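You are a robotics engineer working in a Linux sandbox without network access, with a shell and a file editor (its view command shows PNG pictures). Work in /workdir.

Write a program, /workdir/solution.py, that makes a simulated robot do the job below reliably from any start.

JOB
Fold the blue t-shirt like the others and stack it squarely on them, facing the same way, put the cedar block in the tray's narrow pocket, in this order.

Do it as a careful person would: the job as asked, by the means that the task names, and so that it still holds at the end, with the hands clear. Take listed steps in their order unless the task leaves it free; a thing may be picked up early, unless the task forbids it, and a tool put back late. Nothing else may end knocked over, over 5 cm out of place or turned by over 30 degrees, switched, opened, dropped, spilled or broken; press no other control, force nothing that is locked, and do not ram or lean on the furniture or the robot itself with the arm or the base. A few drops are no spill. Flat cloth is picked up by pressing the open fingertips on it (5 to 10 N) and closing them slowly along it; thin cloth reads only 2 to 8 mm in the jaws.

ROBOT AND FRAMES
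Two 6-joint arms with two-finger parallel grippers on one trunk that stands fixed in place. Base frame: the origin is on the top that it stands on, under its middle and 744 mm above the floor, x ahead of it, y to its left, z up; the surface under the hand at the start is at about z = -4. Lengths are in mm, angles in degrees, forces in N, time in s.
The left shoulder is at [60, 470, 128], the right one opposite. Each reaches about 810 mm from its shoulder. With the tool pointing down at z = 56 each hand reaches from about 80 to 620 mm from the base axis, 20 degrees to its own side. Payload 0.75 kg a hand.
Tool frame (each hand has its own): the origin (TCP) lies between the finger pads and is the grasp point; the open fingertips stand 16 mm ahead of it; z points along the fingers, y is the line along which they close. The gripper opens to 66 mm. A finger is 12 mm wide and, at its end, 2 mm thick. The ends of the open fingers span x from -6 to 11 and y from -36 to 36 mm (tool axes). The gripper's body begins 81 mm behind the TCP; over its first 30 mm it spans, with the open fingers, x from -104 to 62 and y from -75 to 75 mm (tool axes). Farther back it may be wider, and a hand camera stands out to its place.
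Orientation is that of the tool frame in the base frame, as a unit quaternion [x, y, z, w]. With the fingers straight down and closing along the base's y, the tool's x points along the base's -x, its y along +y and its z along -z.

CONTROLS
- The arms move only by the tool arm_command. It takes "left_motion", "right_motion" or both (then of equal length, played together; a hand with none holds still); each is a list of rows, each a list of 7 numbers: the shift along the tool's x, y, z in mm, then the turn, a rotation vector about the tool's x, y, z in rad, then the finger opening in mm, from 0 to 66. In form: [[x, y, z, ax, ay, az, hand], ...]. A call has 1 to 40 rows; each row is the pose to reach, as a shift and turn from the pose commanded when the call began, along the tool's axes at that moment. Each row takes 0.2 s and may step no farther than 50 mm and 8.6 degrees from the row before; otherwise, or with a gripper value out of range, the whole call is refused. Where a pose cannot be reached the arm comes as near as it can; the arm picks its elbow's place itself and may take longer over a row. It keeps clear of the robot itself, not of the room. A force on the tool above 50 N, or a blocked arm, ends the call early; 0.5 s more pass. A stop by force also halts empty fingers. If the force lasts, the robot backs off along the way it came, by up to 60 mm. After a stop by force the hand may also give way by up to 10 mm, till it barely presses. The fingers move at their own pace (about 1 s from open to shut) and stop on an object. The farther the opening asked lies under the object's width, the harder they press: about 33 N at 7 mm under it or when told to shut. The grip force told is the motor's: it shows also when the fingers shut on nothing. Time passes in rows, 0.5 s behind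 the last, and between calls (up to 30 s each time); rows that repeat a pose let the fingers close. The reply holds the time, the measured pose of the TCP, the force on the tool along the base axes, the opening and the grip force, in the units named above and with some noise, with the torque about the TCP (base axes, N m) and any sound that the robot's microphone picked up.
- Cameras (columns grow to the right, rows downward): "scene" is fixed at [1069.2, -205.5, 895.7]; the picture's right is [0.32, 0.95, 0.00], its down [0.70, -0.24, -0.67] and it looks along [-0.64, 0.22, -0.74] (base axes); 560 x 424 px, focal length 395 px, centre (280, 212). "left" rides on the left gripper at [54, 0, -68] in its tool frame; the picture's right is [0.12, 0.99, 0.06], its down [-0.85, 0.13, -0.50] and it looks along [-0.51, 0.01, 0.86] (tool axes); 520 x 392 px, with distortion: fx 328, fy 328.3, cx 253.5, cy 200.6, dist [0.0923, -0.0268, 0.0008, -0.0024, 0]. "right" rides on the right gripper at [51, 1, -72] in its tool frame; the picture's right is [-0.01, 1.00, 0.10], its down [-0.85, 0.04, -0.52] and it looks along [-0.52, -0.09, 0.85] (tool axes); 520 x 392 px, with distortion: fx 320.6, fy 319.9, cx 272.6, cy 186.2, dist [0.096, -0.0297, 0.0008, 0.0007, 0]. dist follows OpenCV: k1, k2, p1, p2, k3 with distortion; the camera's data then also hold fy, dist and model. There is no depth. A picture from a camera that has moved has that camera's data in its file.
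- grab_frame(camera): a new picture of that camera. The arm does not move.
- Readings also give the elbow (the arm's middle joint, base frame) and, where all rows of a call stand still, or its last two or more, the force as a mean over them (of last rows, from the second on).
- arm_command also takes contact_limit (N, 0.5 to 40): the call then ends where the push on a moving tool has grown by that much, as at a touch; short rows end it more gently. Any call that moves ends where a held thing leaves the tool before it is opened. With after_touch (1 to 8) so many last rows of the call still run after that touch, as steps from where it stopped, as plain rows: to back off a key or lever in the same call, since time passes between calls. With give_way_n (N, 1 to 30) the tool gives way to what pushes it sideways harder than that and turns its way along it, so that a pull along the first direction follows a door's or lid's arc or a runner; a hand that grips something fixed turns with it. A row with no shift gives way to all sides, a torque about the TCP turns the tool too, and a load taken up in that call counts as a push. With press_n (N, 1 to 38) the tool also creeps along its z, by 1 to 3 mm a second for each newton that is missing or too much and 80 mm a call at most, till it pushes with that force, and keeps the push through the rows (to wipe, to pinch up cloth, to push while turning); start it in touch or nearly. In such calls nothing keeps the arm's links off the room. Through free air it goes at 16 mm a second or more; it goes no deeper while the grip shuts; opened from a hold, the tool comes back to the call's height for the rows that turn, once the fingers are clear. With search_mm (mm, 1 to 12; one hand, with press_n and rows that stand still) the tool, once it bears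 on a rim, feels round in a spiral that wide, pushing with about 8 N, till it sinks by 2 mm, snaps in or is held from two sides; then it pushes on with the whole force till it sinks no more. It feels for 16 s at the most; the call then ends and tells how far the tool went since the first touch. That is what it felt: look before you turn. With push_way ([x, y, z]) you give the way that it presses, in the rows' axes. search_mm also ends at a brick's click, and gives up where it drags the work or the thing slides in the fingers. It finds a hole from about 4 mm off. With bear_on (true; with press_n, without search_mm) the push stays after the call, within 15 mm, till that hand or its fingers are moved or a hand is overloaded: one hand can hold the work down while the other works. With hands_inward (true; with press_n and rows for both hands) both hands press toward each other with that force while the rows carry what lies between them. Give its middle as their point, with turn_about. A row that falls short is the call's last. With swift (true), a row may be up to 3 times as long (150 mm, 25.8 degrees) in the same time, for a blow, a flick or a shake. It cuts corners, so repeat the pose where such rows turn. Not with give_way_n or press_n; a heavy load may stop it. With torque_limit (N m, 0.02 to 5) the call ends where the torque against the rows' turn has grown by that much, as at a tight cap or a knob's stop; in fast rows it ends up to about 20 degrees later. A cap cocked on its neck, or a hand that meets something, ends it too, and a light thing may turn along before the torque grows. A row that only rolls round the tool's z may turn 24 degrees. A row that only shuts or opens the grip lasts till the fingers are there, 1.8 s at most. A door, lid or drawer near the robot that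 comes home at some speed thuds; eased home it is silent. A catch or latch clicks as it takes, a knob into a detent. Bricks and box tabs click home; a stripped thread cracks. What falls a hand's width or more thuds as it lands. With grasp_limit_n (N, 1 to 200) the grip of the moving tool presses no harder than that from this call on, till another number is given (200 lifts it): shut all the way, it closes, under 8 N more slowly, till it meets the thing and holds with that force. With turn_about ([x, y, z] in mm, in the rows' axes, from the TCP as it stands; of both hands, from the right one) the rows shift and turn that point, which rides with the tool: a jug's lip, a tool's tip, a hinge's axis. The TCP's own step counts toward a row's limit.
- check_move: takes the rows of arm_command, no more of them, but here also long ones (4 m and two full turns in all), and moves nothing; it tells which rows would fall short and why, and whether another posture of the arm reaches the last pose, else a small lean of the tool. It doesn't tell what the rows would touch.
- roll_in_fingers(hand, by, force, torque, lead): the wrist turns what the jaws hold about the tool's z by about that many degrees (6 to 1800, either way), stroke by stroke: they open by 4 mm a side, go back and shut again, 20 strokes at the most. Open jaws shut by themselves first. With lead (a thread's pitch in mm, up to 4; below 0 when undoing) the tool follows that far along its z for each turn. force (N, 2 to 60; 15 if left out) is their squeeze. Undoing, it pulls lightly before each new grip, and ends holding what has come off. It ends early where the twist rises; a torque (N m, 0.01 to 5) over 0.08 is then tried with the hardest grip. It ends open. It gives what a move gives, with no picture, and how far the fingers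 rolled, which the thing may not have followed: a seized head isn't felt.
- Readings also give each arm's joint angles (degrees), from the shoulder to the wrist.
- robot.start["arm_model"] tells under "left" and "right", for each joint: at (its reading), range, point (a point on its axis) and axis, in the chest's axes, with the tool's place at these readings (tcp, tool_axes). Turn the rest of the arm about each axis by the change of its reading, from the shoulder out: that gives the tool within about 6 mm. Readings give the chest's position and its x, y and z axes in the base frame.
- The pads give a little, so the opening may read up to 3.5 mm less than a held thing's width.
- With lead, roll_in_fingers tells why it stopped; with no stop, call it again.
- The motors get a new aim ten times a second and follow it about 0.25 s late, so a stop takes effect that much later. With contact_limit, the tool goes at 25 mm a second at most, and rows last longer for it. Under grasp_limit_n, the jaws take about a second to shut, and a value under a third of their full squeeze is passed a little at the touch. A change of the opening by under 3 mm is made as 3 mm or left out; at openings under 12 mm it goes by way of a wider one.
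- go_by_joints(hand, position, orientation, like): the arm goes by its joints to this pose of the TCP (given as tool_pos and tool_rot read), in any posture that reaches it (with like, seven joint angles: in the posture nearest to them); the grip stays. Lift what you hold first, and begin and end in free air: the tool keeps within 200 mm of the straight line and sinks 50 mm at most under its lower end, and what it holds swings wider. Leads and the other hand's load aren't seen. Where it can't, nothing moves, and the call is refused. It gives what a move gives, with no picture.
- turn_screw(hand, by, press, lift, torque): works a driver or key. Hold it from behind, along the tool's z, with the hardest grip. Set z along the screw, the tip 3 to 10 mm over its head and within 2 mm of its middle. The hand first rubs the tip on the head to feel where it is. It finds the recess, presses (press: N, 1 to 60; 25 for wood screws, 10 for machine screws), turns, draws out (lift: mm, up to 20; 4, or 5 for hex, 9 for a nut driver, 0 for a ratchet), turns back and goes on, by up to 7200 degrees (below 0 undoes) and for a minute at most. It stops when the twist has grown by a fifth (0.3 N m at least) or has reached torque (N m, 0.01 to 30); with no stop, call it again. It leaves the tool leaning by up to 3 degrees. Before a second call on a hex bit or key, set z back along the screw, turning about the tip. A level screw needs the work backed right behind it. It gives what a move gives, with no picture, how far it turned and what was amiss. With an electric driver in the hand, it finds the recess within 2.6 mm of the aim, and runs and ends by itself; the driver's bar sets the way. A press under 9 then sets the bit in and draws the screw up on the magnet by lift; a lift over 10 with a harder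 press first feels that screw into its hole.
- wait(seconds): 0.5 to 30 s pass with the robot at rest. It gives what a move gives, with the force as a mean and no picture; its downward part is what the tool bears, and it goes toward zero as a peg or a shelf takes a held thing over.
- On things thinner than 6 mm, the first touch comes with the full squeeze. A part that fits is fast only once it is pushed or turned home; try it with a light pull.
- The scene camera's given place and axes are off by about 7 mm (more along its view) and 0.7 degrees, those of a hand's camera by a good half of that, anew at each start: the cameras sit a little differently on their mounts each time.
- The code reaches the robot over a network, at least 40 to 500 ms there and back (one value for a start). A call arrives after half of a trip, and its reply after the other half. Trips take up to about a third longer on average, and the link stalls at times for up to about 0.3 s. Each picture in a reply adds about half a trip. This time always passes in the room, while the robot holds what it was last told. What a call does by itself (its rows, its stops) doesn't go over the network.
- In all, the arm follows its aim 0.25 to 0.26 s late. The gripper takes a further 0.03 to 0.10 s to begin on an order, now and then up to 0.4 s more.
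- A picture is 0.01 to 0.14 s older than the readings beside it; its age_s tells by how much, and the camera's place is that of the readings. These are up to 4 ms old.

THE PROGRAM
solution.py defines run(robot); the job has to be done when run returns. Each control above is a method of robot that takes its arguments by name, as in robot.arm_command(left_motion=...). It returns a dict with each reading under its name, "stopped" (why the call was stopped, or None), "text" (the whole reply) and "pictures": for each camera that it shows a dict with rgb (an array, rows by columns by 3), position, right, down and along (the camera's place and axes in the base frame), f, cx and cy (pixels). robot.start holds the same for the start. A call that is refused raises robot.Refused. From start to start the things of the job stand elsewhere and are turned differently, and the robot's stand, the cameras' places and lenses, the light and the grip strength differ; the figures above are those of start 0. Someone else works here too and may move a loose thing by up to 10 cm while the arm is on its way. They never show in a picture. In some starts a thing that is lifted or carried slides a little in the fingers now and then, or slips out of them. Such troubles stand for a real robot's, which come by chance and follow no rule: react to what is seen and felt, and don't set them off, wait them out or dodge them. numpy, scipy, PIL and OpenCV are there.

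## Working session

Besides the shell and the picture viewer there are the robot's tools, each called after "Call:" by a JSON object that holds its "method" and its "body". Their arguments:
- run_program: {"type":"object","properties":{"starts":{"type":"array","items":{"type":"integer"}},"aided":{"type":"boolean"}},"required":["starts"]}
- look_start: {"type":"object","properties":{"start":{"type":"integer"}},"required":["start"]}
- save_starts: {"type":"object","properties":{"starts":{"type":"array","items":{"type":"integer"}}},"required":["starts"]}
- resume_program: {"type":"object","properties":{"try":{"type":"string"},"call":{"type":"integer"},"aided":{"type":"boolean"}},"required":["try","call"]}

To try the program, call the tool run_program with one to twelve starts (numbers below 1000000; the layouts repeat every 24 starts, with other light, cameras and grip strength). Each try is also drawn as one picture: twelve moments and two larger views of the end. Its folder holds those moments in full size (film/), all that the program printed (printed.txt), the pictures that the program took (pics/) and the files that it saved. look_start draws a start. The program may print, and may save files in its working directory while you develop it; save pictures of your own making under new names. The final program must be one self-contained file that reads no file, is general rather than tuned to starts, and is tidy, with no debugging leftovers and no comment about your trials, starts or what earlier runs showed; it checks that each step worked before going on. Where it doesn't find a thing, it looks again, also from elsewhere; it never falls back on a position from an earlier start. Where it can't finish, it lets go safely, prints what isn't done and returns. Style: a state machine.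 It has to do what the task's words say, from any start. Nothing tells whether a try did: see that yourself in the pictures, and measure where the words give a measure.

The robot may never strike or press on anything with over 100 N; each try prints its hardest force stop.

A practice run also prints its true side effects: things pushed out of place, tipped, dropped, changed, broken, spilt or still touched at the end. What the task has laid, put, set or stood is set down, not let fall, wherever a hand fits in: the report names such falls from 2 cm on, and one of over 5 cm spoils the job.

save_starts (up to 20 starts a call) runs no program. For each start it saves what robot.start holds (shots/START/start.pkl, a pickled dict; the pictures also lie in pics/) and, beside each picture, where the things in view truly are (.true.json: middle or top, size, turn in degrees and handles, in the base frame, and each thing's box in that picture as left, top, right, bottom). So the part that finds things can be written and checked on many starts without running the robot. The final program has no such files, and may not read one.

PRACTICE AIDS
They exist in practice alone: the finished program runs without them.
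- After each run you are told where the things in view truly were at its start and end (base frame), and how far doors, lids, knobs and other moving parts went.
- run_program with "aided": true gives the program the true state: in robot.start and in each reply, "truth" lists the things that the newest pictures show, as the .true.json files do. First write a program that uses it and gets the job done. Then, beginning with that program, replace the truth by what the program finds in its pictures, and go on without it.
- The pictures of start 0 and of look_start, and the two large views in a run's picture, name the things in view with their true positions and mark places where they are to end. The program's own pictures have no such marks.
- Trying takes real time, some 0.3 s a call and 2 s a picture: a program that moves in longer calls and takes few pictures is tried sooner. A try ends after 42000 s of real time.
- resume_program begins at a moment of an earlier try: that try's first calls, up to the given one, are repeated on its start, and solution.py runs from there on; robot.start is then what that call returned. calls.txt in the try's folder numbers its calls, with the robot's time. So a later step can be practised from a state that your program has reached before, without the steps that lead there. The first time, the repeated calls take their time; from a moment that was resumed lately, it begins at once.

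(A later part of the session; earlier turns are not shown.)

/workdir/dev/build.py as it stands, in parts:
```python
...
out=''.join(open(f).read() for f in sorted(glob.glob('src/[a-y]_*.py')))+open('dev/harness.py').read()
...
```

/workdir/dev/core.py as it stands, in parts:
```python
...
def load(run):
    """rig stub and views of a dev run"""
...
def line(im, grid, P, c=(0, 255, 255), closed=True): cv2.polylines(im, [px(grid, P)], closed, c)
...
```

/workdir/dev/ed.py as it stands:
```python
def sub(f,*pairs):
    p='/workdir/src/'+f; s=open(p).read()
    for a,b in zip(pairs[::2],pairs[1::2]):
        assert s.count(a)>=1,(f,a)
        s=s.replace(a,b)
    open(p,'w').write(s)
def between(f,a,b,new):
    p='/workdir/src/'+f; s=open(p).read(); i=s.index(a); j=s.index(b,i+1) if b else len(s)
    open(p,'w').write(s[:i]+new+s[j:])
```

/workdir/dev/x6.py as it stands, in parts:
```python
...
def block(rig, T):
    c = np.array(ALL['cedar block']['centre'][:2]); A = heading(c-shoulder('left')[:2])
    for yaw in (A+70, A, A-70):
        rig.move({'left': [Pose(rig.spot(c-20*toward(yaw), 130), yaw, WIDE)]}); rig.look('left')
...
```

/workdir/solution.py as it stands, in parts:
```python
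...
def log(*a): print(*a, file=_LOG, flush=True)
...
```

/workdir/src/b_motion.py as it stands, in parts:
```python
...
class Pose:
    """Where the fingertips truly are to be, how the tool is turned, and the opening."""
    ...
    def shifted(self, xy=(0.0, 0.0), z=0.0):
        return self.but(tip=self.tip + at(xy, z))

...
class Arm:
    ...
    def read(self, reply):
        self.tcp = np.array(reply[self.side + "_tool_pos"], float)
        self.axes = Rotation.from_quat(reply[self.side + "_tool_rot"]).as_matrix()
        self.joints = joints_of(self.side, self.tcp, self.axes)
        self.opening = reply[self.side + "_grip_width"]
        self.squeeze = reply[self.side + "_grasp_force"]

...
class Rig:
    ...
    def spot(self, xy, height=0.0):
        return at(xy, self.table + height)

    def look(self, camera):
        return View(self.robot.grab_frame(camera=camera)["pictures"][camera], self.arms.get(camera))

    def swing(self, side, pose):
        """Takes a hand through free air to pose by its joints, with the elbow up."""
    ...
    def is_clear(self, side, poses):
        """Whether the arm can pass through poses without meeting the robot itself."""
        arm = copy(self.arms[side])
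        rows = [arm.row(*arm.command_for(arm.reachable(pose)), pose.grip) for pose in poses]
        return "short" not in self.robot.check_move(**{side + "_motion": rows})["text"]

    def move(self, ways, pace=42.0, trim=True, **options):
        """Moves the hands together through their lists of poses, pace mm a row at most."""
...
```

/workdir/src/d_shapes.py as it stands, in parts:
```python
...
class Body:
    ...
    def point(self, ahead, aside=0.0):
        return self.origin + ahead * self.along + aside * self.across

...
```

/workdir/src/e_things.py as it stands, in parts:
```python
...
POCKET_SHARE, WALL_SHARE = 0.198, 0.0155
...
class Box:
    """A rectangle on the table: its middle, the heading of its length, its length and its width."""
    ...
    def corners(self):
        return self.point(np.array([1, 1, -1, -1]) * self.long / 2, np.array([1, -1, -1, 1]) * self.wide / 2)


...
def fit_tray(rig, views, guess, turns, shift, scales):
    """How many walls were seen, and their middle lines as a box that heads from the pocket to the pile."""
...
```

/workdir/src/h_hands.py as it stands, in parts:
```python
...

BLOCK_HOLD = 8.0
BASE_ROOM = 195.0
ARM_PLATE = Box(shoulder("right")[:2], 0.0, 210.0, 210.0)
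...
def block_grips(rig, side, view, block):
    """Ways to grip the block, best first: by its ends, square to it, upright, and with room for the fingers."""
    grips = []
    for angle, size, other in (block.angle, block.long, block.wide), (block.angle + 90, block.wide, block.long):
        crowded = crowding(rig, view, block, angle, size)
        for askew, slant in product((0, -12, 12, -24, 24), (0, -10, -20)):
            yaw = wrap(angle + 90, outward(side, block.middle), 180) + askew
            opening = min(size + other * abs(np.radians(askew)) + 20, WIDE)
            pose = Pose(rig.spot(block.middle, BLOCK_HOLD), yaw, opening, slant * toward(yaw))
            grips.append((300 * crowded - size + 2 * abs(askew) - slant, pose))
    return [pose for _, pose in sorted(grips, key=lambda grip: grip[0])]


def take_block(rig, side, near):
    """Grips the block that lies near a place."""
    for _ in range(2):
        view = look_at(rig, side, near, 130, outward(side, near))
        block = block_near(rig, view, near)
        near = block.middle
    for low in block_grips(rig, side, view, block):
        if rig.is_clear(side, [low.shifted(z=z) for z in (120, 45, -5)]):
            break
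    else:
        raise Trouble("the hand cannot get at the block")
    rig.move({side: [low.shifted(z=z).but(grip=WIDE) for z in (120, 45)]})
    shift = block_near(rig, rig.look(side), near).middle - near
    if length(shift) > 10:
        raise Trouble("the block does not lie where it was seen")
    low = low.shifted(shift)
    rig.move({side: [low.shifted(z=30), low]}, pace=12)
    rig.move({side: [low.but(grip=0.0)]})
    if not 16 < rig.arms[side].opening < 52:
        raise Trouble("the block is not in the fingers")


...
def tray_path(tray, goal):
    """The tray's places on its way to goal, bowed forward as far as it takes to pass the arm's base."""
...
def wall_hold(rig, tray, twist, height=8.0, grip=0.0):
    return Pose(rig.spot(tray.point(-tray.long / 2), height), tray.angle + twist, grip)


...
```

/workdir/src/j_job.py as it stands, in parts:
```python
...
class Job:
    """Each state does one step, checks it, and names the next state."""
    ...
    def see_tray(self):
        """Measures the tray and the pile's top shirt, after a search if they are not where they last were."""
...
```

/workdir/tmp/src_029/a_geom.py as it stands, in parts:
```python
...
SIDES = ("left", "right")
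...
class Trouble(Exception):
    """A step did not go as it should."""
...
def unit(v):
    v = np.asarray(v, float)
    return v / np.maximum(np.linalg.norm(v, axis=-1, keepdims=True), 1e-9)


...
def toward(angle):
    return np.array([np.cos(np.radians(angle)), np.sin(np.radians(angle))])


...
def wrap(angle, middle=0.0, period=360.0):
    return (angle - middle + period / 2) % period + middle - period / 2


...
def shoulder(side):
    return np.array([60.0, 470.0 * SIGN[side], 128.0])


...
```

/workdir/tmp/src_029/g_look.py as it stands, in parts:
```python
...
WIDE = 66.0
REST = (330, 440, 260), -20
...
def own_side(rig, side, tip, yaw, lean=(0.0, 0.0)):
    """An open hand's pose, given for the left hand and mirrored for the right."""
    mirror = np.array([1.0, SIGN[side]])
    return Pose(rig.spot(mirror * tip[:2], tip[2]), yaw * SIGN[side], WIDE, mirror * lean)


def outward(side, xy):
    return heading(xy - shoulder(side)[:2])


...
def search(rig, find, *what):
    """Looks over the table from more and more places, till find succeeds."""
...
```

```bash
cd /workdir; awk '/^def wall_hold/{f=1} /^def let_go/{f=0} f' runs/033_start6/solution.py; awk '/^def wall_hold/{f=1} /^def let_go/{f=0} f' $(ls -d runs/032_* | head -1)/solution.py; python3 - <<'E'
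import pickle
L=pickle.load(open('runs/034_start114/log.pkl','rb'))
for n,l,kw,rep in L['calls']:
    if n in (156,157): print(n, rep['text'])
L=pickle.load(open('runs/034_start106/log.pkl','rb'))
for n,l,kw,rep in L['calls']:
    if n in (91,): print(n, rep['text'])
E
sed -n 290,330p runs/034_start114/dev.txt | cut -c1-200
```

```text
156 time: 216.3
left_tool_pos: [320.5, 435.8, 268.1]
left_tool_rot: [0.182, 0.983, -0.019, -0.01]
left_wrist_force: [4.5, -1.0, 2.2]
left_moment: [0.01, 0.06, -0.08]
left_grip_width: 66.0
left_grasp_force: 0.0
left_joint angles: [6.0, -17.0, 0.0, 100.2, 2.0, 98.1, -14.9]
left_elbow: [30.0, 473.0, 432.0]
right_tool_pos: [201.8, -559.3, 41.1]
right_tool_rot: [0.595, 0.804, 0.0, -0.023]
right_wrist_force: [-0.2, -1.1, 3.3]
right_moment: [0.01, 0.04, 0.04]
right_grip_width: 36.0
right_grasp_force: 0.0
right_joint angles: [-32.4, -22.0, 0.0, 150.8, 0.3, 53.9, 40.4]
right_elbow: [12.0, -439.0, 428.8]
right hand out of reach, approached as far as the arm can: row 3 (row 3: the arm would meet the robot's body; short by 5.0 mm and 0.0 degrees)
right joints allow a turn about the tool's z of: [130.0, -210.0]
chest position: [0.2, -0.1, 128.1]
chest axes: [[1.0, 0.0, 0.0], [0.0, 1.0, 0.0], [0.0, 0.0, 1.0]]
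157 time: 217.3
left_tool_pos: [319.7, 436.8, 267.6]
left_tool_rot: [0.181, 0.983, -0.019, -0.01]
left_wrist_force: [3.9, -0.3, 2.2]
left_moment: [0.04, 0.08, -0.08]
left_grip_width: 66.0
left_grasp_force: 0.0
left_joint angles: [5.8, -17.1, 0.0, 100.4, 2.0, 98.1, -14.8]
left_elbow: [29.1, 472.9, 432.0]
right_tool_pos: [201.9, -559.3, 40.8]
right_tool_rot: [0.595, 0.804, 0.0, -0.023]
right_wrist_force: [-0.4, -1.1, 2.1]
right_moment: [0.02, 0.02, 0.04]
right_grip_width: 36.0
right_grasp_force: 0.0
right_joint angles: [-32.4, -21.9, 0.0, 150.8, 0.3, 53.8, 40.4]
right_elbow: [12.0, -440.0, 429.1]
left joints allow a turn about the tool's z of: [160.0, -190.0]
chest position: [0.2, -0.1, 128.1]
chest axes: [[1.0, 0.0, 0.0], [0.0, 1.0, 0.0], [0.0, 0.0, 1.0]]
91 time: 91.1
left_tool_pos: [111.0, 341.6, 25.0]
left_tool_rot: [0.746, 0.643, 0.119, -0.126]
left_wrist_force: [1.0, -0.7, 2.3]
left_moment: [0.09, 0.01, -0.04]
left_grip_width: 66.0
left_grasp_force: 0.1
left_joint angles: [76.3, -11.4, 0.0, 148.9, -6.2, 61.8, -18.4]
left_elbow: [60.0, 471.1, 434.1]
left hand out of reach, approached as far as the arm can: row 4 (row 4: the arm would meet the robot's body; short by 5.0 mm and 0.0 degrees)
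right_tool_pos: [332.1, -433.7, 264.8]
right_tool_rot: [-0.173, 0.985, 0.015, 0.008]
right_wrist_force: [1.0, 0.4, 2.3]
right_moment: [-0.02, 0.06, 0.09]
right_grip_width: 66.0
right_grasp_force: 0.1
right_joint angles: [6.3, -16.2, 0.0, 100.2, 1.7, 95.3, -13.5]
right_elbow: [33.0, -473.1, 433.0]
left joints allow a turn about the tool's z of: [0.0, -50.0]
chest position: [0.0, -0.1, 128.0]
chest axes: [[1.0, 0.0, 0.0], [0.0, 1.0, 0.0], [0.0, 0.0, 1.0]]
!! TROUBLE fetch_tray a move ended early: out of reach
[185] fetch_tray rows=2 t=268.6 real=1660   
    l [329.6 439.9 251.7] d=[-0.4 -0.1 -0.7] yaw=-20 lean=[0. 0.] F=[-2.4, 0.0, -2.1] w=66.0 g=0.1
[186] fetch_tray rows=4 t=270.2 real=1663   
    r [ 210.5 -564.4  142.7] d=[-0.2  0.1  0.4] yaw=-73 lean=[ 0. -0.] F=[0.5, 1.1, -2.9] w=61.0 g=0.1
[187] fetch_tray rows=1 t=271.0 real=1664   
    l [329.6 439.9 251.6] d=[-0.4 -0.1 -0.8] yaw=-20 lean=[0. 0.] F=[-2.7, 0.2, -2.8] w=66.0 g=0.0
[188] fetch_tray rows=13 t=274.1 real=1667   
    r [ 330.7 -438.5  251.6] d=[ 0.7  1.5 -0.7] yaw=20 lean=[0. 0.] F=[-3.1, -0.2, -2.7] w=64.0 g=0.1
== fetch_tray+++ 188
[189] fetch_tray rows=1 t=274.9 real=1668   
    l [329.7 439.9 251.7] d=[-0.3 -0.1 -0.7] yaw=-20 lean=[0. 0.] F=[-3.8, -0.9, -3.5] w=66.0 g=0.0
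[190] fetch_tray rows=14 t=278.3 real=1671   
    r [ 336.8 -423.6  293.8] d=[-1.4  0.7  1.4] yaw=-80 lean=[0. 0.] F=[-3.1, -2.0, -3.6] w=64.0 g=0.1
[192] fetch_tray rows=11 t=281.2 real=1675   
    r [ 253.1 -525.2  292.8] d=[-1.8 -1.7  0.5] yaw=0 lean=[0. 0.] F=[3.6, 0.5, 2.8] w=64.0 g=0.1
[194] fetch_tray rows=12 t=284.2 real=1678   
    r [ 358.9 -624.   292.3] d=[ 3.2  0.4 -0.1] yaw=90 lean=[0. 0.] F=[-4.4, 3.1, -5.2] w=64.0 g=0.0
    ~ folded_shirt (Box([ 383.4 -518.3] -161.7° 214x179), np.float64(38.0))
    ~ fit_tray (np.float64(3.180376955029964), Box([ 355.4 -522.6] 17.1° 297x221))
    ~ fit_tray (np.float64(3.1474336708021156), Box([ 355.3 -522.4] 17.3° 297x221))
[196] fetch_tray rows=24 t=292.0 real=1687   
    r [ 214.9 -569.4   90.2] d=[ 1.4 -3.  -2.1] yaw=-73 lean=[0. 0.] F=[0.5, -0.5, 2.8] w=64.0 g=0.2
    ~ fit_tray (np.float64(1.048973581160308), Box([ 354.2 -521.9] 17.1° 297x221))
[198] fetch_tray rows=3 t=293.4 real=1690   
    r [ 210.7 -566.1   22.4] d=[-1.5 -0.4  0.1] yaw=-73 lean=[0. 0.] F=[-0.4, -1.1, 1.8] w=36.0 g=0.0
[199] fetch_tray rows=3 t=295.5 real=1695   
    r [ 210.6 -564.6   -0. ] d=[-1.6  1.1 -0.3] yaw=-73 lean=[0. 0.] F=[-1.6, -0.5, 6.8] w=4.2 g=32.7
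[200] fetch_tray rows=20 t=300.1 real=1732   
    r [ 331.7 -390.1    1. ] d=[ 1.7 -1.6  0.7] yaw=0 lean=[0. 0.] F=[6.6, -0.3, -1.0] w=8.1 g=33.5
[201] check_move None every row is in reach
[202] fetch_tray rows=8 t=302.4 real=1749   
    r [ 330.  -389.4    1.7] d=[ 0.  -0.9  1.4] yaw=0 lean=[0. 0.] F=[-2.9, -3.9, 0.4] w=4.5 g=32.9
[203] fetch_tray rows=4 t=303.7 real=1755   
    r [ 327.1 -384.   112.9] d=[-2.9  4.5  0.6] yaw=0 lean=[0. 0.] F=[0.4, 0.3, -3.8] w=30.3 g=0.1
== fetch_tray++++ 203
[204] fetch_tray rows=1 t=304.5 real=1755   
    l [329.9 439.9 251.8] d=[-0.1 -0.1 -0.6] yaw=-20 lean=[0. 0.] F=[-3.5, -0.9, -3.7] w=66.0 g=0.0
[205] fetch_tray rows=7 t=306.5 real=1757   
    r [ 254.4 -169.1  290.1] d=[-4.3 -0.4 -2.2] yaw=-45 lean=[0. 0.] F=[-2.0, -3.9, -4.2] w=65.8 g=0.1
[207] fetch_tray rows=9 t=309.0 real=1762   
```

```bash
cd /workdir; cat > dev/slides.py <<'E'
import sys,re,glob
for g in sys.argv[1:]:
  for r in sorted(glob.glob('/workdir/runs/'+g)):
    T=open(r+'/dev.txt').read().split('\n'); out=[]; st=None
    for i,l in enumerate(T):
        if l.startswith('=='):
            st=l.split()[1].rstrip('+')
            if st in('fetch_tray','return_tray'): out.append('|'+st[0].upper()); best=None; shown=False
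        if st in('fetch_tray','return_tray'):
            m=re.match(r'\s+~ fit_tray \(np.float64\(([\d.\-e]+)\), Box\(\[\s*([\d.\-]+)\s+([\d.\-]+)\s*\] ([\d.\-]+)',l)
            if m and float(m[1])>1.5 and not shown: out.append(f'({float(m[2]):.0f},{float(m[3]):.0f},{float(m[4]):.0f})'); shown=True
            m=re.search(r'w=([\d.]+) g=([\d.]+)',l)
            if m and float(m[2])>10: out.append(f'{float(m[1]):.0f}'+('!' if 'stopped' in T[i-1] else ''))
    print(r.split('/')[-1],' '.join(out))
E
python3 dev/slides.py '032*' '033*' '034*'
```

```text
032_start2 |R
033_start0 |F (567,-342,23) 5 16 7 5 |F (346,-240,90) |R (346,-238,90) 5 7 5 |R (565,-340,25)
033_start11 |F (375,-460,-31) 5 5 |F (331,-240,88) |R (331,-240,88) 5 5 |R (386,-450,-29)
033_start12 |F (576,-386,-0) 4 14 7 5 |F (342,-239,88) |R (342,-239,88) 4 4 |R (581,-376,2)
033_start13 |F (581,-392,-20) 5 15 6 4 |F (338,-248,89) |R (344,-241,89) 4 16 10 6 5 |R (588,-374,-19)
033_start15 |F (471,-435,-2) 5 5 |F (340,-242,87) |R (339,-242,87) 5 7 5 |R (477,-435,-2)
033_start16 |F (396,-355,4) 5 10 5 |F (335,-244,90) |R (334,-244,90) 5 5 |R (402,-342,6)
033_start17 |F (412,-435,-13) 5 9 6 5 |F (334,-235,90) |R (334,-236,90) 5 13 11 9 8 |R (423,-390,-0) 5 7 6 |R (422,-418,-8)
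033_start19 |F (405,-427,23) 5 9 5 |F (339,-240,87) |R (338,-239,87) 5 14 10 7 5 |R (411,-425,23)
033_start20 |F (430,-400,11) 5 12 5 |F (334,-241,89) |R (335,-240,89) 15 |R (334,-238,89) 5 5 |R (439,-391,13)
033_start22 |F (517,-246,-6) 4 23 16 12 10 |F (390,-250,68) 4 9 7 5 |F (348,-235,87) |R (343,-241,87) 4 22 16 13 10 |R |R |R |R |R
033_start6 |F (505,-222,17) 5 5 |F (336,-246,87) |R (336,-246,87) 6 6 |R (499,-194,25) |R (499,-194,25) |R (499,-194,25) |R (499,-194,25) |R (499,-194,25)
033_start9 |F (367,-337,2) 5 8 5 |F (324,-239,89) |R (327,-236,89) 5 7 5 |R (370,-342,2)
034_start100 |F (288,-275,-4) 5 11 7 5 |F (336,-238,89) |R (336,-239,88) 5 6 5 |R (296,-277,-4)
034_start101 |F (404,-363,-39) 4 7 4 |F (335,-243,89) |R (334,-242,89) 4 4 |R (412,-357,-38)
034_start103 |F (454,-394,-1) 4 16 7 4 |F (338,-238,89) |R (341,-243,89) 4 4 |R (455,-388,2)
034_start104 |F (470,-341,-10) 5 22 15 11 8 6 |F (350,-239,86) |R (351,-239,86) 5 23 15 10 7 5 |R (479,-327,-8)
034_start106 |F (422,-380,23) 4 16 8 5 |F (343,-240,87) |R (344,-239,87) 4 12 10 7 5 |R (422,-365,27)
034_start110 |F (412,-420,28) 5 10 8 6 5 |F (339,-236,90) |R (339,-237,89) 5 13 11 11! |R (388,-346,54) 5 10 8 7 5 |R (418,-417,28)
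034_start114 |F (355,-523,17) |F (355,-523,17) |F (356,-524,17) |F (355,-523,17) 4 8 4 |F (338,-239,90) |R (338,-240,90) 4 6 4 |R (364,-518,19)
034_start117 |F (462,-443,0) 5 29 21 16 13 10 7 5 |F (342,-237,88) |R (342,-238,88) 5 21 14! |R (377,-350,34) 5 13 9! |R (404,-388,17) 5 7! |R (404,-389,18) 5 8 6 5 |R (464,-438,0)
034_start119 |F (409,-372,32) 5 18 14 12 9 7 5 |F (345,-232,88) |R (345,-232,88) 5 15 15! |R (340,-292,71) 5 13 13! |R (353,-301,65) 5 12 12! |R (357,-310,61) 5 11 9 8 6 6! |R (412,-350,37)
034_start97 |F (367,-319,-1) 5 22 15 9 7 5 |F (335,-235,88) |R (336,-235,88) 5 15 13! |R (381,-218,32) 5 12 10 8 6 5 |R (371,-311,-0)
034_start98 |F (520,-317,9) 5 13 8 5 |F (335,-239,89) |R (335,-239,89) 5 14 10 7 5 |R (526,-307,11)
034_start99 |F (503,-336,-23) 4 8 5 |F (331,-238,90) |R (332,-237,90) 4 10 5 |R (513,-333,-22)
```

```bash
cd /workdir; ls runs/033_start6 runs/033_start0; for r in $(ls -d runs/0[123]*); do if [ -f $r/solution.py ]; then n=$(grep -c "def slide_tray\|def drag_tray\|def shift_tray" $r/solution.py); [ $n -gt 0 ] && echo -n "$r "; fi; done; echo; awk '/^def slide_tray/{f=1} /^def let_go/{f=0} f' runs/033_start0/solution.py | head -50
```

```text
runs/033_start0:
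calls.txt
dev.txt
film
film.png
log.pkl
pics
printed.txt
solution.py

runs/033_start6:
calls.txt
dev.txt
film
film.png
log.pkl
pics
printed.txt
solution.py
runs/018_start10 runs/018_start11 runs/018_start16 runs/018_start18 runs/018_start2 runs/018_start23 runs/018_start24 runs/018_start4 runs/018_start5 runs/018_start6 runs/018_start7 runs/018_start8 runs/019_start10 runs/020_start10 runs/020_start11 runs/020_start14 runs/020_start18 runs/020_start21 runs/020_start23 runs/020_start24 runs/020_start4 runs/020_start5 runs/020_start6 runs/020_start7 runs/020_start8 runs/021_start7 runs/022_start7 runs/023_start7 runs/024_start7 runs/025_start7 runs/026_start7 runs/027_start7 runs/028_start0 runs/028_start1 runs/028_start10 runs/028_start11 runs/028_start2 runs/028_start21 runs/028_start23 runs/028_start3 runs/028_start5 runs/028_start6 runs/028_start7 runs/028_start8 runs/029_start2 runs/030_start2 runs/031_start2 runs/032_start2 runs/033_start0 runs/033_start11 runs/033_start12 runs/033_start13 runs/033_start15 runs/033_start16 runs/033_start17 runs/033_start19 runs/033_start20 runs/033_start22 runs/033_start6 runs/033_start9 runs/034_start100 runs/034_start101 runs/034_start103 runs/034_start104 runs/034_start106 runs/034_start110 runs/034_start114 runs/034_start117 runs/034_start119 runs/034_start97 runs/034_start98 runs/034_start99 
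def slide_tray(rig, tray, goal):
    """Takes the tray by the pocket's outer wall and slides it over the table to goal."""
    def hold(box, height, grip):
        return Pose(rig.spot(box.point(-box.long / 2), height), box.angle + twist, grip)

    twist = min((-90, 90), key=lambda twist: max(abs(box.angle + twist - outward("right", box.point(-box.long / 2)))
                                                 for box in (tray, goal)))
    rig.move({"right": [hold(tray, 150, WIDE), hold(tray, 100, WIDE)]})
    walls, tray = fit_tray(rig, [rig.look("right")], tray, np.arange(-2, 3), 6, [1.0])
    if walls < 0.35:
        raise Trouble("the tray does not stand where it was seen")
    rig.move({"right": [hold(tray, 70, 36.0), hold(tray, 50, 36.0), hold(tray, 30, 36.0)]})
    rig.move({"right": [hold(tray, 7, 36.0), hold(tray, 7, 0.0)]}, pace=15)
    wall = rig.right.opening
    if not 2.0 < wall < 10.0:
        raise Trouble("the tray's wall is not in the fingers")
    path = tray_path(tray, goal)
    rig.move({"right": [hold(box, 8, 0.0) for box in path]}, pace=25)
    # A tray that lags behind the turn pries the jaws apart; a stroke along its length brings it in line.
    end = path[-1]
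    strokes = [replace(end, middle=end.point(ahead)) for ahead in (-70, -55, -40, 60)]
    away = next((box for box in strokes if box.corners()[:, 0].min() > ARM_PLATE.corners()[:, 0].max() + 20
                 and rig.is_clear("right", [hold(box, 0, 0.0)])), end)
    for _ in range(3):
        if rig.right.opening > wall + 0.6:
            rig.move({"right": [hold(away, 8, 0.0), hold(end, 8, 0.0)]}, pace=20)
    rig.move({"right": [hold(end, 8, 30.0), hold(end, 120, 30.0)]})
```

```bash
cd /workdir; sed -n 72,175p runs/034_start106/dev.txt | cut -c1-170 | grep -v "^    [lr] .*w=66.0 g=0.[01]$" ; cat dev/g6.py dev/short.py dev/build.py
```

```text
    ~ find_block TROUBLE the cedar block is not in sight
[61] park_block rows=24 t=79.2 real=119   
    ~ find_block Box([117. 352.] 153.4° 47x40)
[64] park_block rows=10 t=82.7 real=124   
[65] park_block rows=7 t=84.8 real=126   
    ~ block_near Box([117.6 345.9] 148.4° 42x32)
[67] park_block rows=1 t=85.8 real=128   
    l [105.1 371.8 118.6] d=[-0.1 -0.7 -0.7] yaw=-65 lean=[0. 0.] F=[0.1, 2.5, -0.8] w=66.0 g=0.2
    ~ block_near Box([117.4 345.9] 148.0° 43x32)
    ~ crowding 0.07998805
    ~ crowding 0.19001104
[69] check_move None left hand would fall short: row 2, 3 (row 2: the arm would meet the robot's body; short by
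[70] check_move None left hand would fall short: row 2, 3 (row 2: the arm would meet the robot's body; short by
[71] check_move None left hand would fall short: row 2, 3 (row 2: the arm would meet the robot's body; short by
[72] check_move None left hand would fall short: row 2, 3 (row 2: the arm would meet the robot's body; short by
[73] check_move None left hand would fall short: row 2, 3 (row 2: the arm would meet the robot's body; short by
[74] check_move None left hand would fall short: row 2, 3 (row 2: the arm would meet the robot's body; short by
[75] check_move None left hand would fall short: row 2, 3 (row 2: the arm would meet the robot's body; short by
[76] check_move None left hand would fall short: row 2, 3 (row 2: the arm would meet the robot's body; short by
[77] check_move None left hand would fall short: row 2, 3 (row 2: the arm would meet the robot's body; short by
[78] check_move None left hand would fall short: row 3 (row 3: the arm would meet the robot's body; short by 50
[79] check_move None left hand would fall short: row 2, 3 (row 2: the arm would meet the robot's body; short by
[80] check_move None left hand would fall short: row 2, 3 (row 2: the arm would meet the robot's body; short by
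[81] check_move None left hand would fall short: row 2, 3 (row 2: the arm would meet the robot's body; short by
[82] check_move None left hand would fall short: row 2, 3 (row 2: the arm would meet the robot's body; short by
[83] check_move None left hand would fall short: row 3 (row 3: the arm would meet the robot's body; short by 44
[84] check_move None left hand would fall short: row 3 (row 3: the arm would meet the robot's body; short by 39
[85] check_move None left hand would fall short: row 2, 3 (row 2: the arm would meet the robot's body; short by
[86] check_move None left hand would fall short: row 2, 3 (row 2: the arm would meet the robot's body; short by
[87] check_move None left hand would fall short: row 2, 3 (row 2: the arm would meet the robot's body; short by
[88] check_move None every row is in reach
[89] park_block rows=8 t=89.5 real=135   
    ~ block_near Box([117.  346.7] 148.4° 43x32)
[91] park_block rows=5 t=91.1 real=138   
!! TROUBLE park_block a move ended early: out of reach
[92] park_block rows=5 t=92.7 real=139   
[93] park_block rows=2 t=93.7 real=140   
[94] park_block rows=11 t=96.5 real=143   
[95] park_block rows=1 t=97.2 real=145   
== park_block+ 95
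[96] park_block rows=4 t=98.6 real=146   
    ~ find_block TROUBLE the cedar block is not in sight
[99] park_block rows=12 t=102.0 real=152   
    ~ find_block TROUBLE the cedar block is not in sight
[102] park_block rows=24 t=108.1 real=159   
    r [ 229.7 -301.4  339.3] d=[-0.3 -1.4 -0.1] yaw=90 lean=[0. 0.] F=[2.4, 2.7, 2.9] w=66.0 g=0.2
    ~ find_block Box([116.8 351.6] 153.4° 47x41)
[105] park_block rows=10 t=111.7 real=166   
[106] park_block rows=7 t=113.7 real=168   
    ~ block_near Box([117.7 346.1] 149.0° 41x31)
[108] park_block rows=1 t=114.7 real=170   
    ~ block_near Box([117.8 346. ] 148.0° 42x32)
    ~ crowding 0.076313674
    ~ crowding 0.18933491
[110] check_move None left hand would fall short: row 2, 3 (row 2: the arm would meet the robot's body; short by
[111] check_move None left hand would fall short: row 2, 3 (row 2: the arm would meet the robot's body; short by
[112] check_move None left hand would fall short: row 2, 3 (row 2: the arm would meet the robot's body; short by
[113] check_move None left hand would fall short: row 2, 3 (row 2: the arm would meet the robot's body; short by
[114] check_move None left hand would fall short: row 2, 3 (row 2: the arm would meet the robot's body; short by
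[115] check_move None left hand would fall short: row 2, 3 (row 2: the arm would meet the robot's body; short by
[116] check_move None left hand would fall short: row 2, 3 (row 2: the arm would meet the robot's body; short by
[117] check_move None left hand would fall short: row 2, 3 (row 2: the arm would meet the robot's body; short by
[118] check_move None left hand would fall short: row 2, 3 (row 2: the arm would meet the robot's body; short by
[119] check_move None left hand would fall short: row 3 (row 3: the arm would meet the robot's body; short by 50
[120] check_move None left hand would fall short: row 2, 3 (row 2: the arm would meet the robot's body; short by
[121] check_move None left hand would fall short: row 2, 3 (row 2: the arm would meet the robot's body; short by
[122] check_move None left hand would fall short: row 2, 3 (row 2: the arm would meet the robot's body; short by
[123] check_move None left hand would fall short: row 2, 3 (row 2: the arm would meet the robot's body; short by
[124] check_move None left hand would fall short: row 3 (row 3: the arm would meet the robot's body; short by 42
[125] check_move None left hand would fall short: row 3 (row 3: the arm would meet the robot's body; short by 33
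[126] check_move None left hand would fall short: row 2, 3 (row 2: the arm would meet the robot's body; short by
[127] check_move None left hand would fall short: row 2, 3 (row 2: the arm would meet the robot's body; short by
[128] check_move None left hand would fall short: row 2, 3 (row 2: the arm would meet the robot's body; short by
[129] check_move None every row is in reach
[130] park_block rows=8 t=118.5 real=178   
    ~ block_near Box([117.1 346.6] 147.7° 42x32)
[132] park_block rows=5 t=120.3 real=181   
[133] park_block rows=1 t=121.6 real=182   
    l [116.9 346.8  -5.2] d=[-0.2  0.1 -2.5] yaw=-98 lean=[ 3. 20.] F=[0.0, -1.4, 0.1] w=48.6 g=32.9
[134] park_block rows=17 t=125.6 real=188   
    l [135.5 -85.3  21.9] d=[ 0.5 -0.3  7.5] yaw=-82 lean=[0. 0.] F=[-0.9, 10.1, -0.4] w=48.6 g=33.1
[135] park_block rows=4 t=127.5 real=190   
    l [135.5 -86.1  -1. ] d=[ 0.5 -1.1  1.7] yaw=-82 lean=[0. 0.] F=[-0.6, 7.6, 3.7] w=40.1 g=31.4
[136] park_block rows=3 t=128.7 real=191   
_smooth = Job.smooth
def smooth(self):
    r = _smooth(self); self.rig.look('scene'); return r
Job.smooth = smooth
Job.return_tray = lambda s: 'done'
#!/usr/bin/env python3
"""build.py experiment [run mark]"""
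import sys,glob,pickle,base64,os
os.chdir('/workdir')
if not os.path.exists('tmp/starts.pkl'):
    pickle.dump({round(float(pickle.load(open(f,'rb'))['pictures']['scene']['position'][0]),1):int(f.split('/')[1]) for f in glob.glob('shots/*/start.pkl')},open('tmp/starts.pkl','wb'))
out=''.join(open(f).read() for f in sorted(glob.glob('src/[a-y]_*.py')))+open('dev/harness.py').read()
out+=f"STARTS = {pickle.load(open('tmp/starts.pkl','rb'))}\n"
if len(sys.argv)>2:
    run=glob.glob('runs/'+sys.argv[2])[0]; m=pickle.load(open(run+'/log.pkl','rb'))['marks'][sys.argv[3]]
    out+=f"RESUME = pickle.loads(base64.b64decode({base64.b64encode(pickle.dumps(m))!r}))\n"; print('resume',run,m['n'])
else: out+="RESUME = None\n"
for e in sys.argv[1].split(','): out+=open(f'dev/{e}.py').read()
open('solution.py','w').write(out); compile(out,'solution.py','exec')
```

```bash
cd /workdir; python3 - <<'E'
import glob,json,numpy as np
R=[]
for d in sorted(glob.glob('shots/*'),key=lambda d:int(d.split('/')[1])):
    T={}
    for f in glob.glob(d+'/pics/*.true.json'):
        J=json.load(open(f))
        for t in (J if isinstance(J,list) else J.get('things',[])): T[t['name']]=t
    b=[t for n,t in T.items() if 'cedar' in n]; tr=[t for n,t in T.items() if 'tray' in n]
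    s=int(d.split('/')[1])
    def p(t): return np.round(t.get('middle') or t.get('top'))[:2], t.get('turn') or t.get('turn_deg')
    R.append((s%24,s,p(b[0]) if b else None, p(tr[0]) if tr else None))
for r in sorted(R,key=lambda r:r[:2]): print(r[0],r[1],r[2],r[2] and round(np.hypot(*(r[2][0]-[60,470]))),r[3])
E
```

```text
AttributeError: 'NoneType' object has no attribute 'rint'

The above exception was the direct cause of the following exception:

Traceback (most recent call last):
  File "<stdin>", line 11, in <module>
  File "<stdin>", line 10, in p
TypeError: loop of ufunc does not support argument 0 of type NoneType which has no callable rint method
```

```bash
cd /workdir; cat shots/0/pics/*scene*.true.json | tr -d ' \n' | cut -c1-2500; echo; ls shots | tr '\n' ' '
```

```text
{"time_s":0.0,"things":[{"name":"bluewhalet-shirt","centre":[613.0,427.0,26.0],"corners":[[708.0,471.0,-3.0],[519.0,508.0,14.0],[524.0,409.0,70.0],[679.0,319.0,-3.0]],"top_z":96.0,"own_corners":[[581.0,417.0,4.0],[606.0,409.0,-3.0],[667.0,338.0,-3.0],[591.0,528.0,-3.0]],"lies_open":0.21,"neck":[658.0,442.0,-3.0],"box":[411,216,483,290]},{"name":"cedarblock","centre":[403.0,456.0,7.0],"size":[42.0,31.0,23.0],"yaw":-170.0,"tilt":0,"foot_top_z":[-4.0,19.0],"box":[405,194,422,210]},{"name":"tray'snarrowpocket","top":[443.0,-392.0,1.0],"size":[223.0,56.0],"yaw":113.0},{"name":"bamboowardrobetray","centre":[557.0,-343.0,4.0],"size":[239.0,319.0,16.0],"yaw":113.0,"tilt":0,"foot_top_z":[-4.0,11.0],"box":[84,256,237,410]},{"name":"foldedgreent-shirt","centre":[608.0,-343.0,30.0],"corners":[[741.0,-351.0,26.0],[676.0,-228.0,30.0],[488.0,-300.0,37.0],[572.0,-466.0,32.0]],"top_z":41.0,"box":[105,290,216,398]},{"name":"foldedyellowt-shirt","centre":[590.0,-328.0,10.0],"corners":[[719.0,-347.0,12.0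],[666.0,-220.0,12.0],[475.0,-276.0,17.0],[545.0,-445.0,17.0]],"top_z":21.0,"box":[124,287,220,350]}]}

0 1 10 11 12 13 14 15 16 17 18 19 2 20 21 22 23 3 4 5 6 7 8 9 
```

```bash
cd /workdir; python3 - <<'E'
import glob,json,numpy as np,pickle
R=[]
def row(s,T):
    b=[t for n,t in T.items() if 'cedar' in n]; tr=[t for n,t in T.items() if 'wardrobe' in n]; sh=[t for n,t in T.items() if 'blue' in n]
    o=f'{s%24:2d} {s:3d}'
    if b: c=np.array(b[0]['centre'][:2]); o+=f' block {c} d={np.hypot(*(c-[60,470])):.0f} yaw {b[0]["yaw"]}'
    if sh: o+=f' shirt {sh[0]["centre"][:2]}'
    if tr:
        c=np.array(tr[0]['centre'][:2]); a=np.radians(tr[0]['yaw']-90); w=c-tr[0]['size'][1]/2*np.array([np.cos(a),np.sin(a)])
        o+=f' tray {c} {tr[0]["yaw"]-90} wall d={np.hypot(*(w-[60,-470])):.0f}'
    R.append(o)
for d in glob.glob('shots/*'):
    T={}
    for f in glob.glob(d+'/pics/*.true.json'):
        for t in json.load(open(f))['things']: T[t['name']]=t
    row(int(d.split('/')[1]),T)
for r in glob.glob('runs/034_*'):
    T={}
    for v in pickle.load(open(r+'/log.pkl','rb'))['views']:
        for t in v['truth'] or []: T.setdefault(t['name'],t)
    row(int(r.split('start')[1]),T)
print('\n'.join(sorted(R)))
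E
```

```text
 0   0 block [403. 456.] d=343 yaw -170.0 shirt [613.0, 427.0] tray [ 557. -343.] 23.0 wall d=356
 1   1 block [399. 393.] d=348 yaw -162.0 shirt [586.0, 343.0] tray [ 361. -322.] -2.0 wall d=208
 1  97 block [399. 393.] d=348 yaw -162.0 shirt [586.0, 344.0] tray [ 361. -322.] -2.0 wall d=208
 2   2 block [386. 394.] d=335 yaw 167.0 shirt [549.0, 512.0]
 2  98 block [386. 394.] d=335 yaw 167.0 shirt [549.0, 512.0] tray [ 517. -325.] 8.0 wall d=322
 3   3 block [215. 395.] d=172 yaw -7.0 shirt [405.0, 506.0] tray [ 495. -333.] -23.0 wall d=352
 3  99 block [215. 395.] d=172 yaw -7.0 shirt [405.0, 506.0] tray [ 495. -333.] -23.0 wall d=352
 4   4 block [326. 426.] d=270 yaw -29.0 shirt [507.0, 362.0] tray [ 288. -279.] -4.0 wall d=214
 4 100 block [326. 426.] d=270 yaw -29.0 shirt [507.0, 362.0] tray [ 288. -279.] -4.0 wall d=214
 5   5 block [347. 244.] d=365 yaw -105.0 shirt [446.0, 331.0] tray [ 401. -358.] -38.0 wall d=302
 5 101 block [347. 244.] d=365 yaw -105.0 shirt [446.0, 331.0] tray [ 401. -358.] -38.0 wall d=302
 6   6 block [208. 496.] d=150 yaw -57.0 shirt [384.0, 557.0] tray [ 499. -227.] 16.0 wall d=340
 7   7 block [449. 430.] d=391 yaw 146.0 shirt [611.0, 355.0]
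 7 103 block [449. 430.] d=391 yaw 146.0 shirt [611.0, 355.0] tray [ 446. -400.] -2.0 wall d=246
 8   8 block [335. 411.] d=281 yaw -22.0 shirt [427.0, 371.0] tray [ 462. -345.] -10.0 wall d=286
 8 104 block [335. 411.] d=281 yaw -22.0 shirt [427.0, 371.0] tray [ 462. -345.] -10.0 wall d=286
 9   9 block [249. 303.] d=252 yaw 10.0 shirt [418.0, 425.0] tray [ 364. -339.] 2.0 wall d=187
10  10 block [118. 346.] d=137 yaw 148.0 shirt [275.0, 383.0] tray [ 422. -379.] 23.0 wall d=219
10 106 block [118. 346.] d=137 yaw 148.0 shirt [275.0, 383.0] tray [ 422. -379.] 23.0 wall d=219
11  11 block [421. 310.] d=395 yaw 159.0 shirt [621.0, 252.0]
12  12 block [349. 348.] d=314 yaw 131.0 shirt [566.0, 341.0]
13  13 block [335. 424.] d=279 yaw 54.0 shirt [484.0, 461.0] tray [ 580. -376.] -19.0 wall d=403
14  14 block [409. 403.] d=355 yaw -41.0 shirt [610.0, 398.0]
14 110 block [409. 402.] d=356 yaw -41.0 shirt [610.0, 398.0] tray [ 405. -425.] 27.0 wall d=202
15  15 block [354. 332.] d=325 yaw -40.0 shirt [495.0, 347.0]
16  16 block [257. 307.] d=256 yaw 170.0 shirt [300.0, 407.0] tray [ 402. -356.] 4.0 wall d=204
17  17 block [416. 396.] d=364 yaw -104.0 shirt [581.0, 341.0] tray [ 415. -427.] -12.0 wall d=206
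18  18 block [290. 323.] d=273 yaw -166.0 shirt [504.0, 247.0]
18 114 block [290. 323.] d=273 yaw -166.0 shirt [504.0, 247.0] tray [ 341. -526.] 17.0 wall d=171
19  19 block [205. 291.] d=230 yaw -67.0 shirt [333.0, 363.0] tray [ 404. -427.] 23.0 wall d=194
20  20 block [171. 365.] d=153 yaw -90.0 shirt [381.0, 499.0] tray [ 430. -399.] 12.0 wall d=219
21  21 block [419. 431.] d=361 yaw -179.0 shirt [593.0, 334.0]
21 117 block [419. 431.] d=361 yaw -179.0 shirt [593.0, 334.0] tray [ 457. -447.] 0.0 wall d=227
22  22 block [248. 483.] d=188 yaw 149.0 shirt [452.0, 491.0] tray [ 523. -243.] -6.0 wall d=396
23  23 block [162. 358.] d=151 yaw 141.0 shirt [274.0, 418.0] tray [ 396. -376.] 32.0 wall d=196
23 119 block [162. 358.] d=151 yaw 141.0 shirt [274.0, 418.0] tray [ 396. -376.] 32.0 wall d=196
```

```bash
cd /workdir; cp -r src tmp/src_034; cat dev/ed.py; cd dev; python3 - <<'E'
from ed import *
between('h_hands','def wall_hold','def let_go','''def wall_hold(rig, tray, twist, aside, height=WALL_HOLD, grip=0.0):
    """The right hand on the pocket's outer wall, at aside from its middle."""
    return Pose(rig.spot(tray.point(-tray.long / 2, aside), height), tray.angle + twist, grip,
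                0.15 * aside * toward(tray.angle - 90))


def take_tray(rig, tray, goal):
    """Grips the pocket's outer wall in a way that suits the goal too; gives the tray and that hold."""
    twist = min((-90, 90), key=lambda twist: max(abs(box.angle + twist - outward("right", box.point(-box.long / 2)))
                                                 for box in (tray, goal)))
    holds = [(twist, aside) for aside in (0, -20, 20, -40, 40, -60, 60, -85, 85)]
    hold = next((hold for hold in holds if rig.is_clear("right", [wall_hold(rig, box, *hold) for box in (tray, goal)])),
                holds[0])
    rig.move({"right": [wall_hold(rig, tray, *hold, height, WIDE) for height in (150, 100)]})
    walls, tray = fit_tray(rig, [rig.look("right")], tray, np.arange(-3, 4), 10, [1.0])
    if walls < 0.38:
        raise Trouble("the tray does not stand where it was seen")
    rig.move({"right": [wall_hold(rig, tray, *hold, height, 36.0) for height in (70, 50, 30)]})
    rig.move({"right": [wall_hold(rig, tray, *hold, grip=grip) for grip in (36.0, 0.0)]}, pace=15)
    if not 2.0 < rig.right.opening < 10.0:
        raise Trouble("the tray's wall is not in the fingers")
    return tray, hold


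def slide_tray(rig, tray, goal, hold):
    """Slides the tray to goal with the held end just off the table, and lets go."""
    def eased(box):
        return wall_hold(rig, box, *hold, WALL_HOLD + 9)

    wall = min(rig.right.opening, WALL_SHARE * tray.long)
    rig.move({"right": [eased(box) for box in (tray, *tray_path(tray, goal))]}, pace=25)
    strokes = [replace(goal, middle=goal.point(ahead)) for ahead in (-70, -55, -40, 60)]
    away = next((box for box in strokes if box.corners()[:, 0].min() > ARM_PLATE.corners()[:, 0].max() + 20
                 and rig.is_clear("right", [eased(box)])), goal)
    # A tray that lags behind the turn pries the jaws apart; strokes along its length bring it in line.
    for _ in range(10):
        if rig.right.opening > wall + 0.7:
            rig.move({"right": [eased(away), eased(goal)]}, pace=20)
    rig.move({"right": [wall_hold(rig, goal, *hold, height, grip) for height, grip in ((8, 0.0), (8, 30.0), (120, 30.0))]})


''')
sub('h_hands','BLOCK_HOLD = 8.0','BLOCK_HOLD = WALL_HOLD = 8.0',
'''        for askew, slant in product((0, -12, 12, -24, 24), (0, -10, -20)):
            yaw = wrap(angle + 90, outward(side, block.middle), 180) + askew
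''','''        for askew, slant, tilt in product((0, -12, 12, -24, 24), (0, 12, 24), (0, 12)):
            yaw = wrap(angle + 90, away, 180) + askew
''','''opening, slant * toward(yaw))
            grips.append((300 * crowded - size + 2 * abs(askew) - slant, pose))''','''opening, -slant * toward(yaw) - tilt * toward(away))
            grips.append((300 * crowded - size + 2 * abs(askew) + slant + 1.5 * tilt, pose))''',
'''    grips = []
''','''    grips, away = [], outward(side, block.middle)
''','(120, 45, -5)','(120, 45, 0)')
sub('b_motion','''without meeting the robot itself."""
        arm = copy(self.arms[side])
''','''and keep some room to the robot itself."""
        arm = copy(self.arms[side])
        poses = [pose.shifted(6 * unit((shoulder(side) - pose.tip)[:2]), -6) for pose in poses]
''')
E
cat > g7.py <<'E'
def survey(self):
    self.see_tray(); return 'fetch_tray'
Job.survey = survey
Job.stack = lambda s: 'return_tray'
E
cat > g8.py <<'E'
def gauge(self):
    global crowding
    rig = self.rig
    for side in SIDES: rig.swing(side, own_side(rig, side, *REST))
    crowding = lambda *a: 0.0
    R = rig.robot; rig.robot = R.r
    for d, b in ((130, -90), (135, -70), (140, -30), (130, 0), (155,-45)):
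        mid = shoulder('left')[:2] + d*toward(b); out = []
        rig.move({'left': [Pose(rig.spot(mid, 150), b, WIDE)]})
        for a in range(0, 90, 15):
            G = block_grips(rig, 'left', None, Box(mid, b + a, 42, 31))
            for i, low in enumerate(G):
                if rig.is_clear('left', [low.shifted(z=z) for z in (120, 45, 0)]):
                    out.append(f'a{a}:#{i} yaw{low.yaw-b:.0f} sk{wrap(low.yaw-b-a,0,90):.0f} sl{low.lean@toward(low.yaw):.0f} bk{low.lean@toward(low.yaw+90):.0f}'); break
            else: out.append(f'a{a}:none')
        log('BLOCK', d, b, ' | '.join(out))
    for d, b, a in product((130, 150, 170), (-30, 0, 30), (-20, 0, 20)):
        tray = Box(shoulder('right')[:2] + d*toward(b) + 158*toward(a), a, 316, 235)
        log('TRAY', d, b, a, ARM_PLATE.holds(np.linspace(tray.corners(), np.roll(tray.corners(), 1, 0))).any(), [[s for s in (0, -20, 20, -40, 40, -60, 60, -85, 85) if rig.is_clear('right', [wall_hold(rig, tray, tw, s)])] for tw in (-90,)])
    rig.robot = R
    return 'done'
Job.gauge = gauge
E
cd ..; python3 dev/build.py g8,probe
```

```text
def sub(f,*pairs):
    p='/workdir/src/'+f; s=open(p).read()
    for a,b in zip(pairs[::2],pairs[1::2]):
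        assert s.count(a)>=1,(f,a)
        s=s.replace(a,b)
    open(p,'w').write(s)
def between(f,a,b,new):
    p='/workdir/src/'+f; s=open(p).read(); i=s.index(a); j=s.index(b,i+1) if b else len(s)
    open(p,'w').write(s[:i]+new+s[j:])Traceback (most recent call last):
  File "<stdin>", line 2, in <module>
  File "/workdir/dev/ed.py", line 8, in between
    p='/workdir/src/'+f; s=open(p).read(); i=s.index(a); j=s.index(b,i+1) if b else len(s)
                           ~~~~^^^
FileNotFoundError: [Errno 2] No such file or directory: '/workdir/src/h_hands'
```

Call:
{"method": "run_program", "body": {"starts": [10], "aided": true}}

```text
start 10: the program ran to its end; ended at 37 s after 521 calls; force stops 0; side effects: none; picture: runs/035_start10/film.png
truly, at the start (base frame, mm): blue whale t-shirt middle [275.0, 383.0, 21.0], its own corners (two of the hem, then the upper outer ends) [[243.0, 374.0, -2.0], [268.0, 365.0, -9.0], [327.0, 292.0, -9.0], [256.0, 484.0, -8.0]], the middle of its top edge [320.0, 396.0, -8.0], 21% lying open; cedar block middle [118.0, 346.0, 1.0], turned 148.0 degrees; tray's narrow pocket top [310.0, -428.0, -5.0], turned 113.0 degrees; folded green t-shirt middle [453.0, -367.0, 25.0]; bamboo wardrobe tray middle [422.0, -379.0, -2.0], turned 113.0 degrees; folded yellow t-shirt middle [454.0, -364.0, 5.0]
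truly, at the end (base frame, mm): blue whale t-shirt middle [275.0, 383.0, 21.0], its own corners (two of the hem, then the upper outer ends) [[243.0, 374.0, -2.0], [268.0, 365.0, -9.0], [327.0, 292.0, -9.0], [256.0, 484.0, -8.0]], the middle of its top edge [320.0, 396.0, -8.0], 21% lying open; cedar block middle [118.0, 346.0, 1.0], turned 148.0 degrees; tray's narrow pocket top [310.0, -428.0, -5.0], turned 113.0 degrees; folded green t-shirt middle [453.0, -367.0, 25.0]; bamboo wardrobe tray middle [422.0, -379.0, -2.0], turned 113.0 degrees; folded yellow t-shirt middle [454.0, -364.0, 5.0]
Not done: the blue shirt is not folded squarely on the pile; the cedar block is not in the tray's narrow pocket
```

```bash
cd /workdir; grep "BLOCK\|TRAY" runs/035_start10/dev.txt | head; sed -i "s|p='/workdir/src/'+f;|p='/workdir/src/'+f.removesuffix('.py')+'.py';|" dev/ed.py; cd dev; python3 - <<'E'
from ed import *
between('h_hands','def wall_hold','def let_go','''def wall_hold(rig, tray, twist, aside, height=WALL_HOLD, grip=0.0):
    """The right hand on the pocket's outer wall, at aside from its middle."""
    return Pose(rig.spot(tray.point(-tray.long / 2, aside), height), tray.angle + twist, grip,
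                0.15 * aside * toward(tray.angle - 90))


def take_tray(rig, tray, goal):
    """Grips the pocket's outer wall in a way that suits the goal too; gives the tray and that hold."""
    twist = min((-90, 90), key=lambda twist: max(abs(box.angle + twist - outward("right", box.point(-box.long / 2)))
                                                 for box in (tray, goal)))
    holds = [(twist, aside) for aside in (0, -20, 20, -40, 40, -60, 60, -85, 85)]
    hold = next((hold for hold in holds if rig.is_clear("right", [wall_hold(rig, box, *hold) for box in (tray, goal)])),
                holds[0])
    rig.move({"right": [wall_hold(rig, tray, *hold, height, WIDE) for height in (150, 100)]})
    walls, tray = fit_tray(rig, [rig.look("right")], tray, np.arange(-3, 4), 10, [1.0])
    if walls < 0.38:
        raise Trouble("the tray does not stand where it was seen")
    rig.move({"right": [wall_hold(rig, tray, *hold, height, 36.0) for height in (70, 50, 30)]})
    rig.move({"right": [wall_hold(rig, tray, *hold, grip=grip) for grip in (36.0, 0.0)]}, pace=15)
    if not 2.0 < rig.right.opening < 10.0:
        raise Trouble("the tray's wall is not in the fingers")
    return tray, hold


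def slide_tray(rig, tray, goal, hold):
    """Slides the tray to goal with the held end just off the table, and lets go."""
    def eased(box):
        return wall_hold(rig, box, *hold, WALL_HOLD + 9)

    wall = min(rig.right.opening, WALL_SHARE * tray.long)
    rig.move({"right": [eased(box) for box in (tray, *tray_path(tray, goal))]}, pace=25)
    strokes = [replace(goal, middle=goal.point(ahead)) for ahead in (-70, -55, -40, 60)]
    away = next((box for box in strokes if box.corners()[:, 0].min() > ARM_PLATE.corners()[:, 0].max() + 20
                 and rig.is_clear("right", [eased(box)])), goal)
    # A tray that lags behind the turn pries the jaws apart; strokes along its length bring it in line.
    for _ in range(10):
        if rig.right.opening > wall + 0.7:
            rig.move({"right": [eased(away), eased(goal)]}, pace=20)
    rig.move({"right": [wall_hold(rig, goal, *hold, height, grip) for height, grip in ((8, 0.0), (8, 30.0), (120, 30.0))]})


''')
sub('h_hands','BLOCK_HOLD = 8.0','BLOCK_HOLD = WALL_HOLD = 8.0',
'''        for askew, slant in product((0, -12, 12, -24, 24), (0, -10, -20)):
            yaw = wrap(angle + 90, outward(side, block.middle), 180) + askew
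''','''        for askew, slant, tilt in product((0, -12, 12, -24, 24), (0, 12, 24), (0, 12)):
            yaw = wrap(angle + 90, away, 180) + askew
''','''opening, slant * toward(yaw))
            grips.append((300 * crowded - size + 2 * abs(askew) - slant, pose))''','''opening, -slant * toward(yaw) - tilt * toward(away))
            grips.append((300 * crowded - size + 2 * abs(askew) + slant + 1.5 * tilt, pose))''',
'''    grips = []
''','''    grips, away = [], outward(side, block.middle)
''','(120, 45, -5)','(120, 45, 0)')
sub('b_motion','''without meeting the robot itself."""
        arm = copy(self.arms[side])
''','''and keep some room to the robot itself."""
        arm = copy(self.arms[side])
        poses = [pose.shifted(6 * unit((shoulder(side) - pose.tip)[:2]), -6) for pose in poses]
''')
E
cd ..; python3 dev/build.py g8,probe && grep -c WALL_HOLD solution.py
```

```text
BLOCK 130 -90 a0:#4 yaw0 sk0 sl-10 bk-0 | a15:#4 yaw15 sk0 sl-10 bk-0 | a30:#7 yaw30 sk0 sl-20 bk-0 | a45:#28 yaw21 sk-24 sl-20 bk-0 | a60:#25 yaw-6 sk24 sl-20 bk0 | a75:#3 yaw-15 sk0 sl-20 bk0
BLOCK 135 -70 a0:#2 yaw0 sk0 sl0 bk0 | a15:#7 yaw15 sk0 sl-20 bk0 | a30:#18 yaw18 sk-12 sl-20 bk0 | a45:#13 yaw-33 sk12 sl-20 bk0 | a60:#3 yaw-30 sk0 sl-20 bk-0 | a75:#1 yaw-15 sk0 sl-10 bk0
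BLOCK 140 -30 a0:#2 yaw0 sk0 sl0 bk0 | a15:#4 yaw15 sk0 sl-10 bk-0 | a30:#7 yaw30 sk0 sl-20 bk-0 | a45:#13 yaw-33 sk12 sl-20 bk-0 | a60:#3 yaw-30 sk0 sl-20 bk-0 | a75:#1 yaw-15 sk0 sl-10 bk-0
BLOCK 130 0 a0:#4 yaw0 sk0 sl-10 bk-0 | a15:#7 yaw15 sk0 sl-20 bk0 | a30:#28 yaw6 sk-24 sl-20 bk0 | a45:none | a60:#13 yaw-18 sk12 sl-20 bk-0 | a75:#3 yaw-15 sk0 sl-20 bk-0
BLOCK 155 -45 a0:#2 yaw0 sk0 sl0 bk0 | a15:#2 yaw15 sk0 sl0 bk0 | a30:#4 yaw30 sk0 sl-10 bk-0 | a45:#3 yaw-45 sk0 sl-20 bk-0 | a60:#1 yaw-30 sk0 sl-10 bk-0 | a75:#0 yaw-15 sk0 sl0 bk0
TRAY 130 -30 -20 True [[85]]
TRAY 130 -30 0 False [[]]
TRAY 130 -30 20 True [[]]
TRAY 130 0 -20 True [[85]]
TRAY 130 0 0 False [[85]]
3
```

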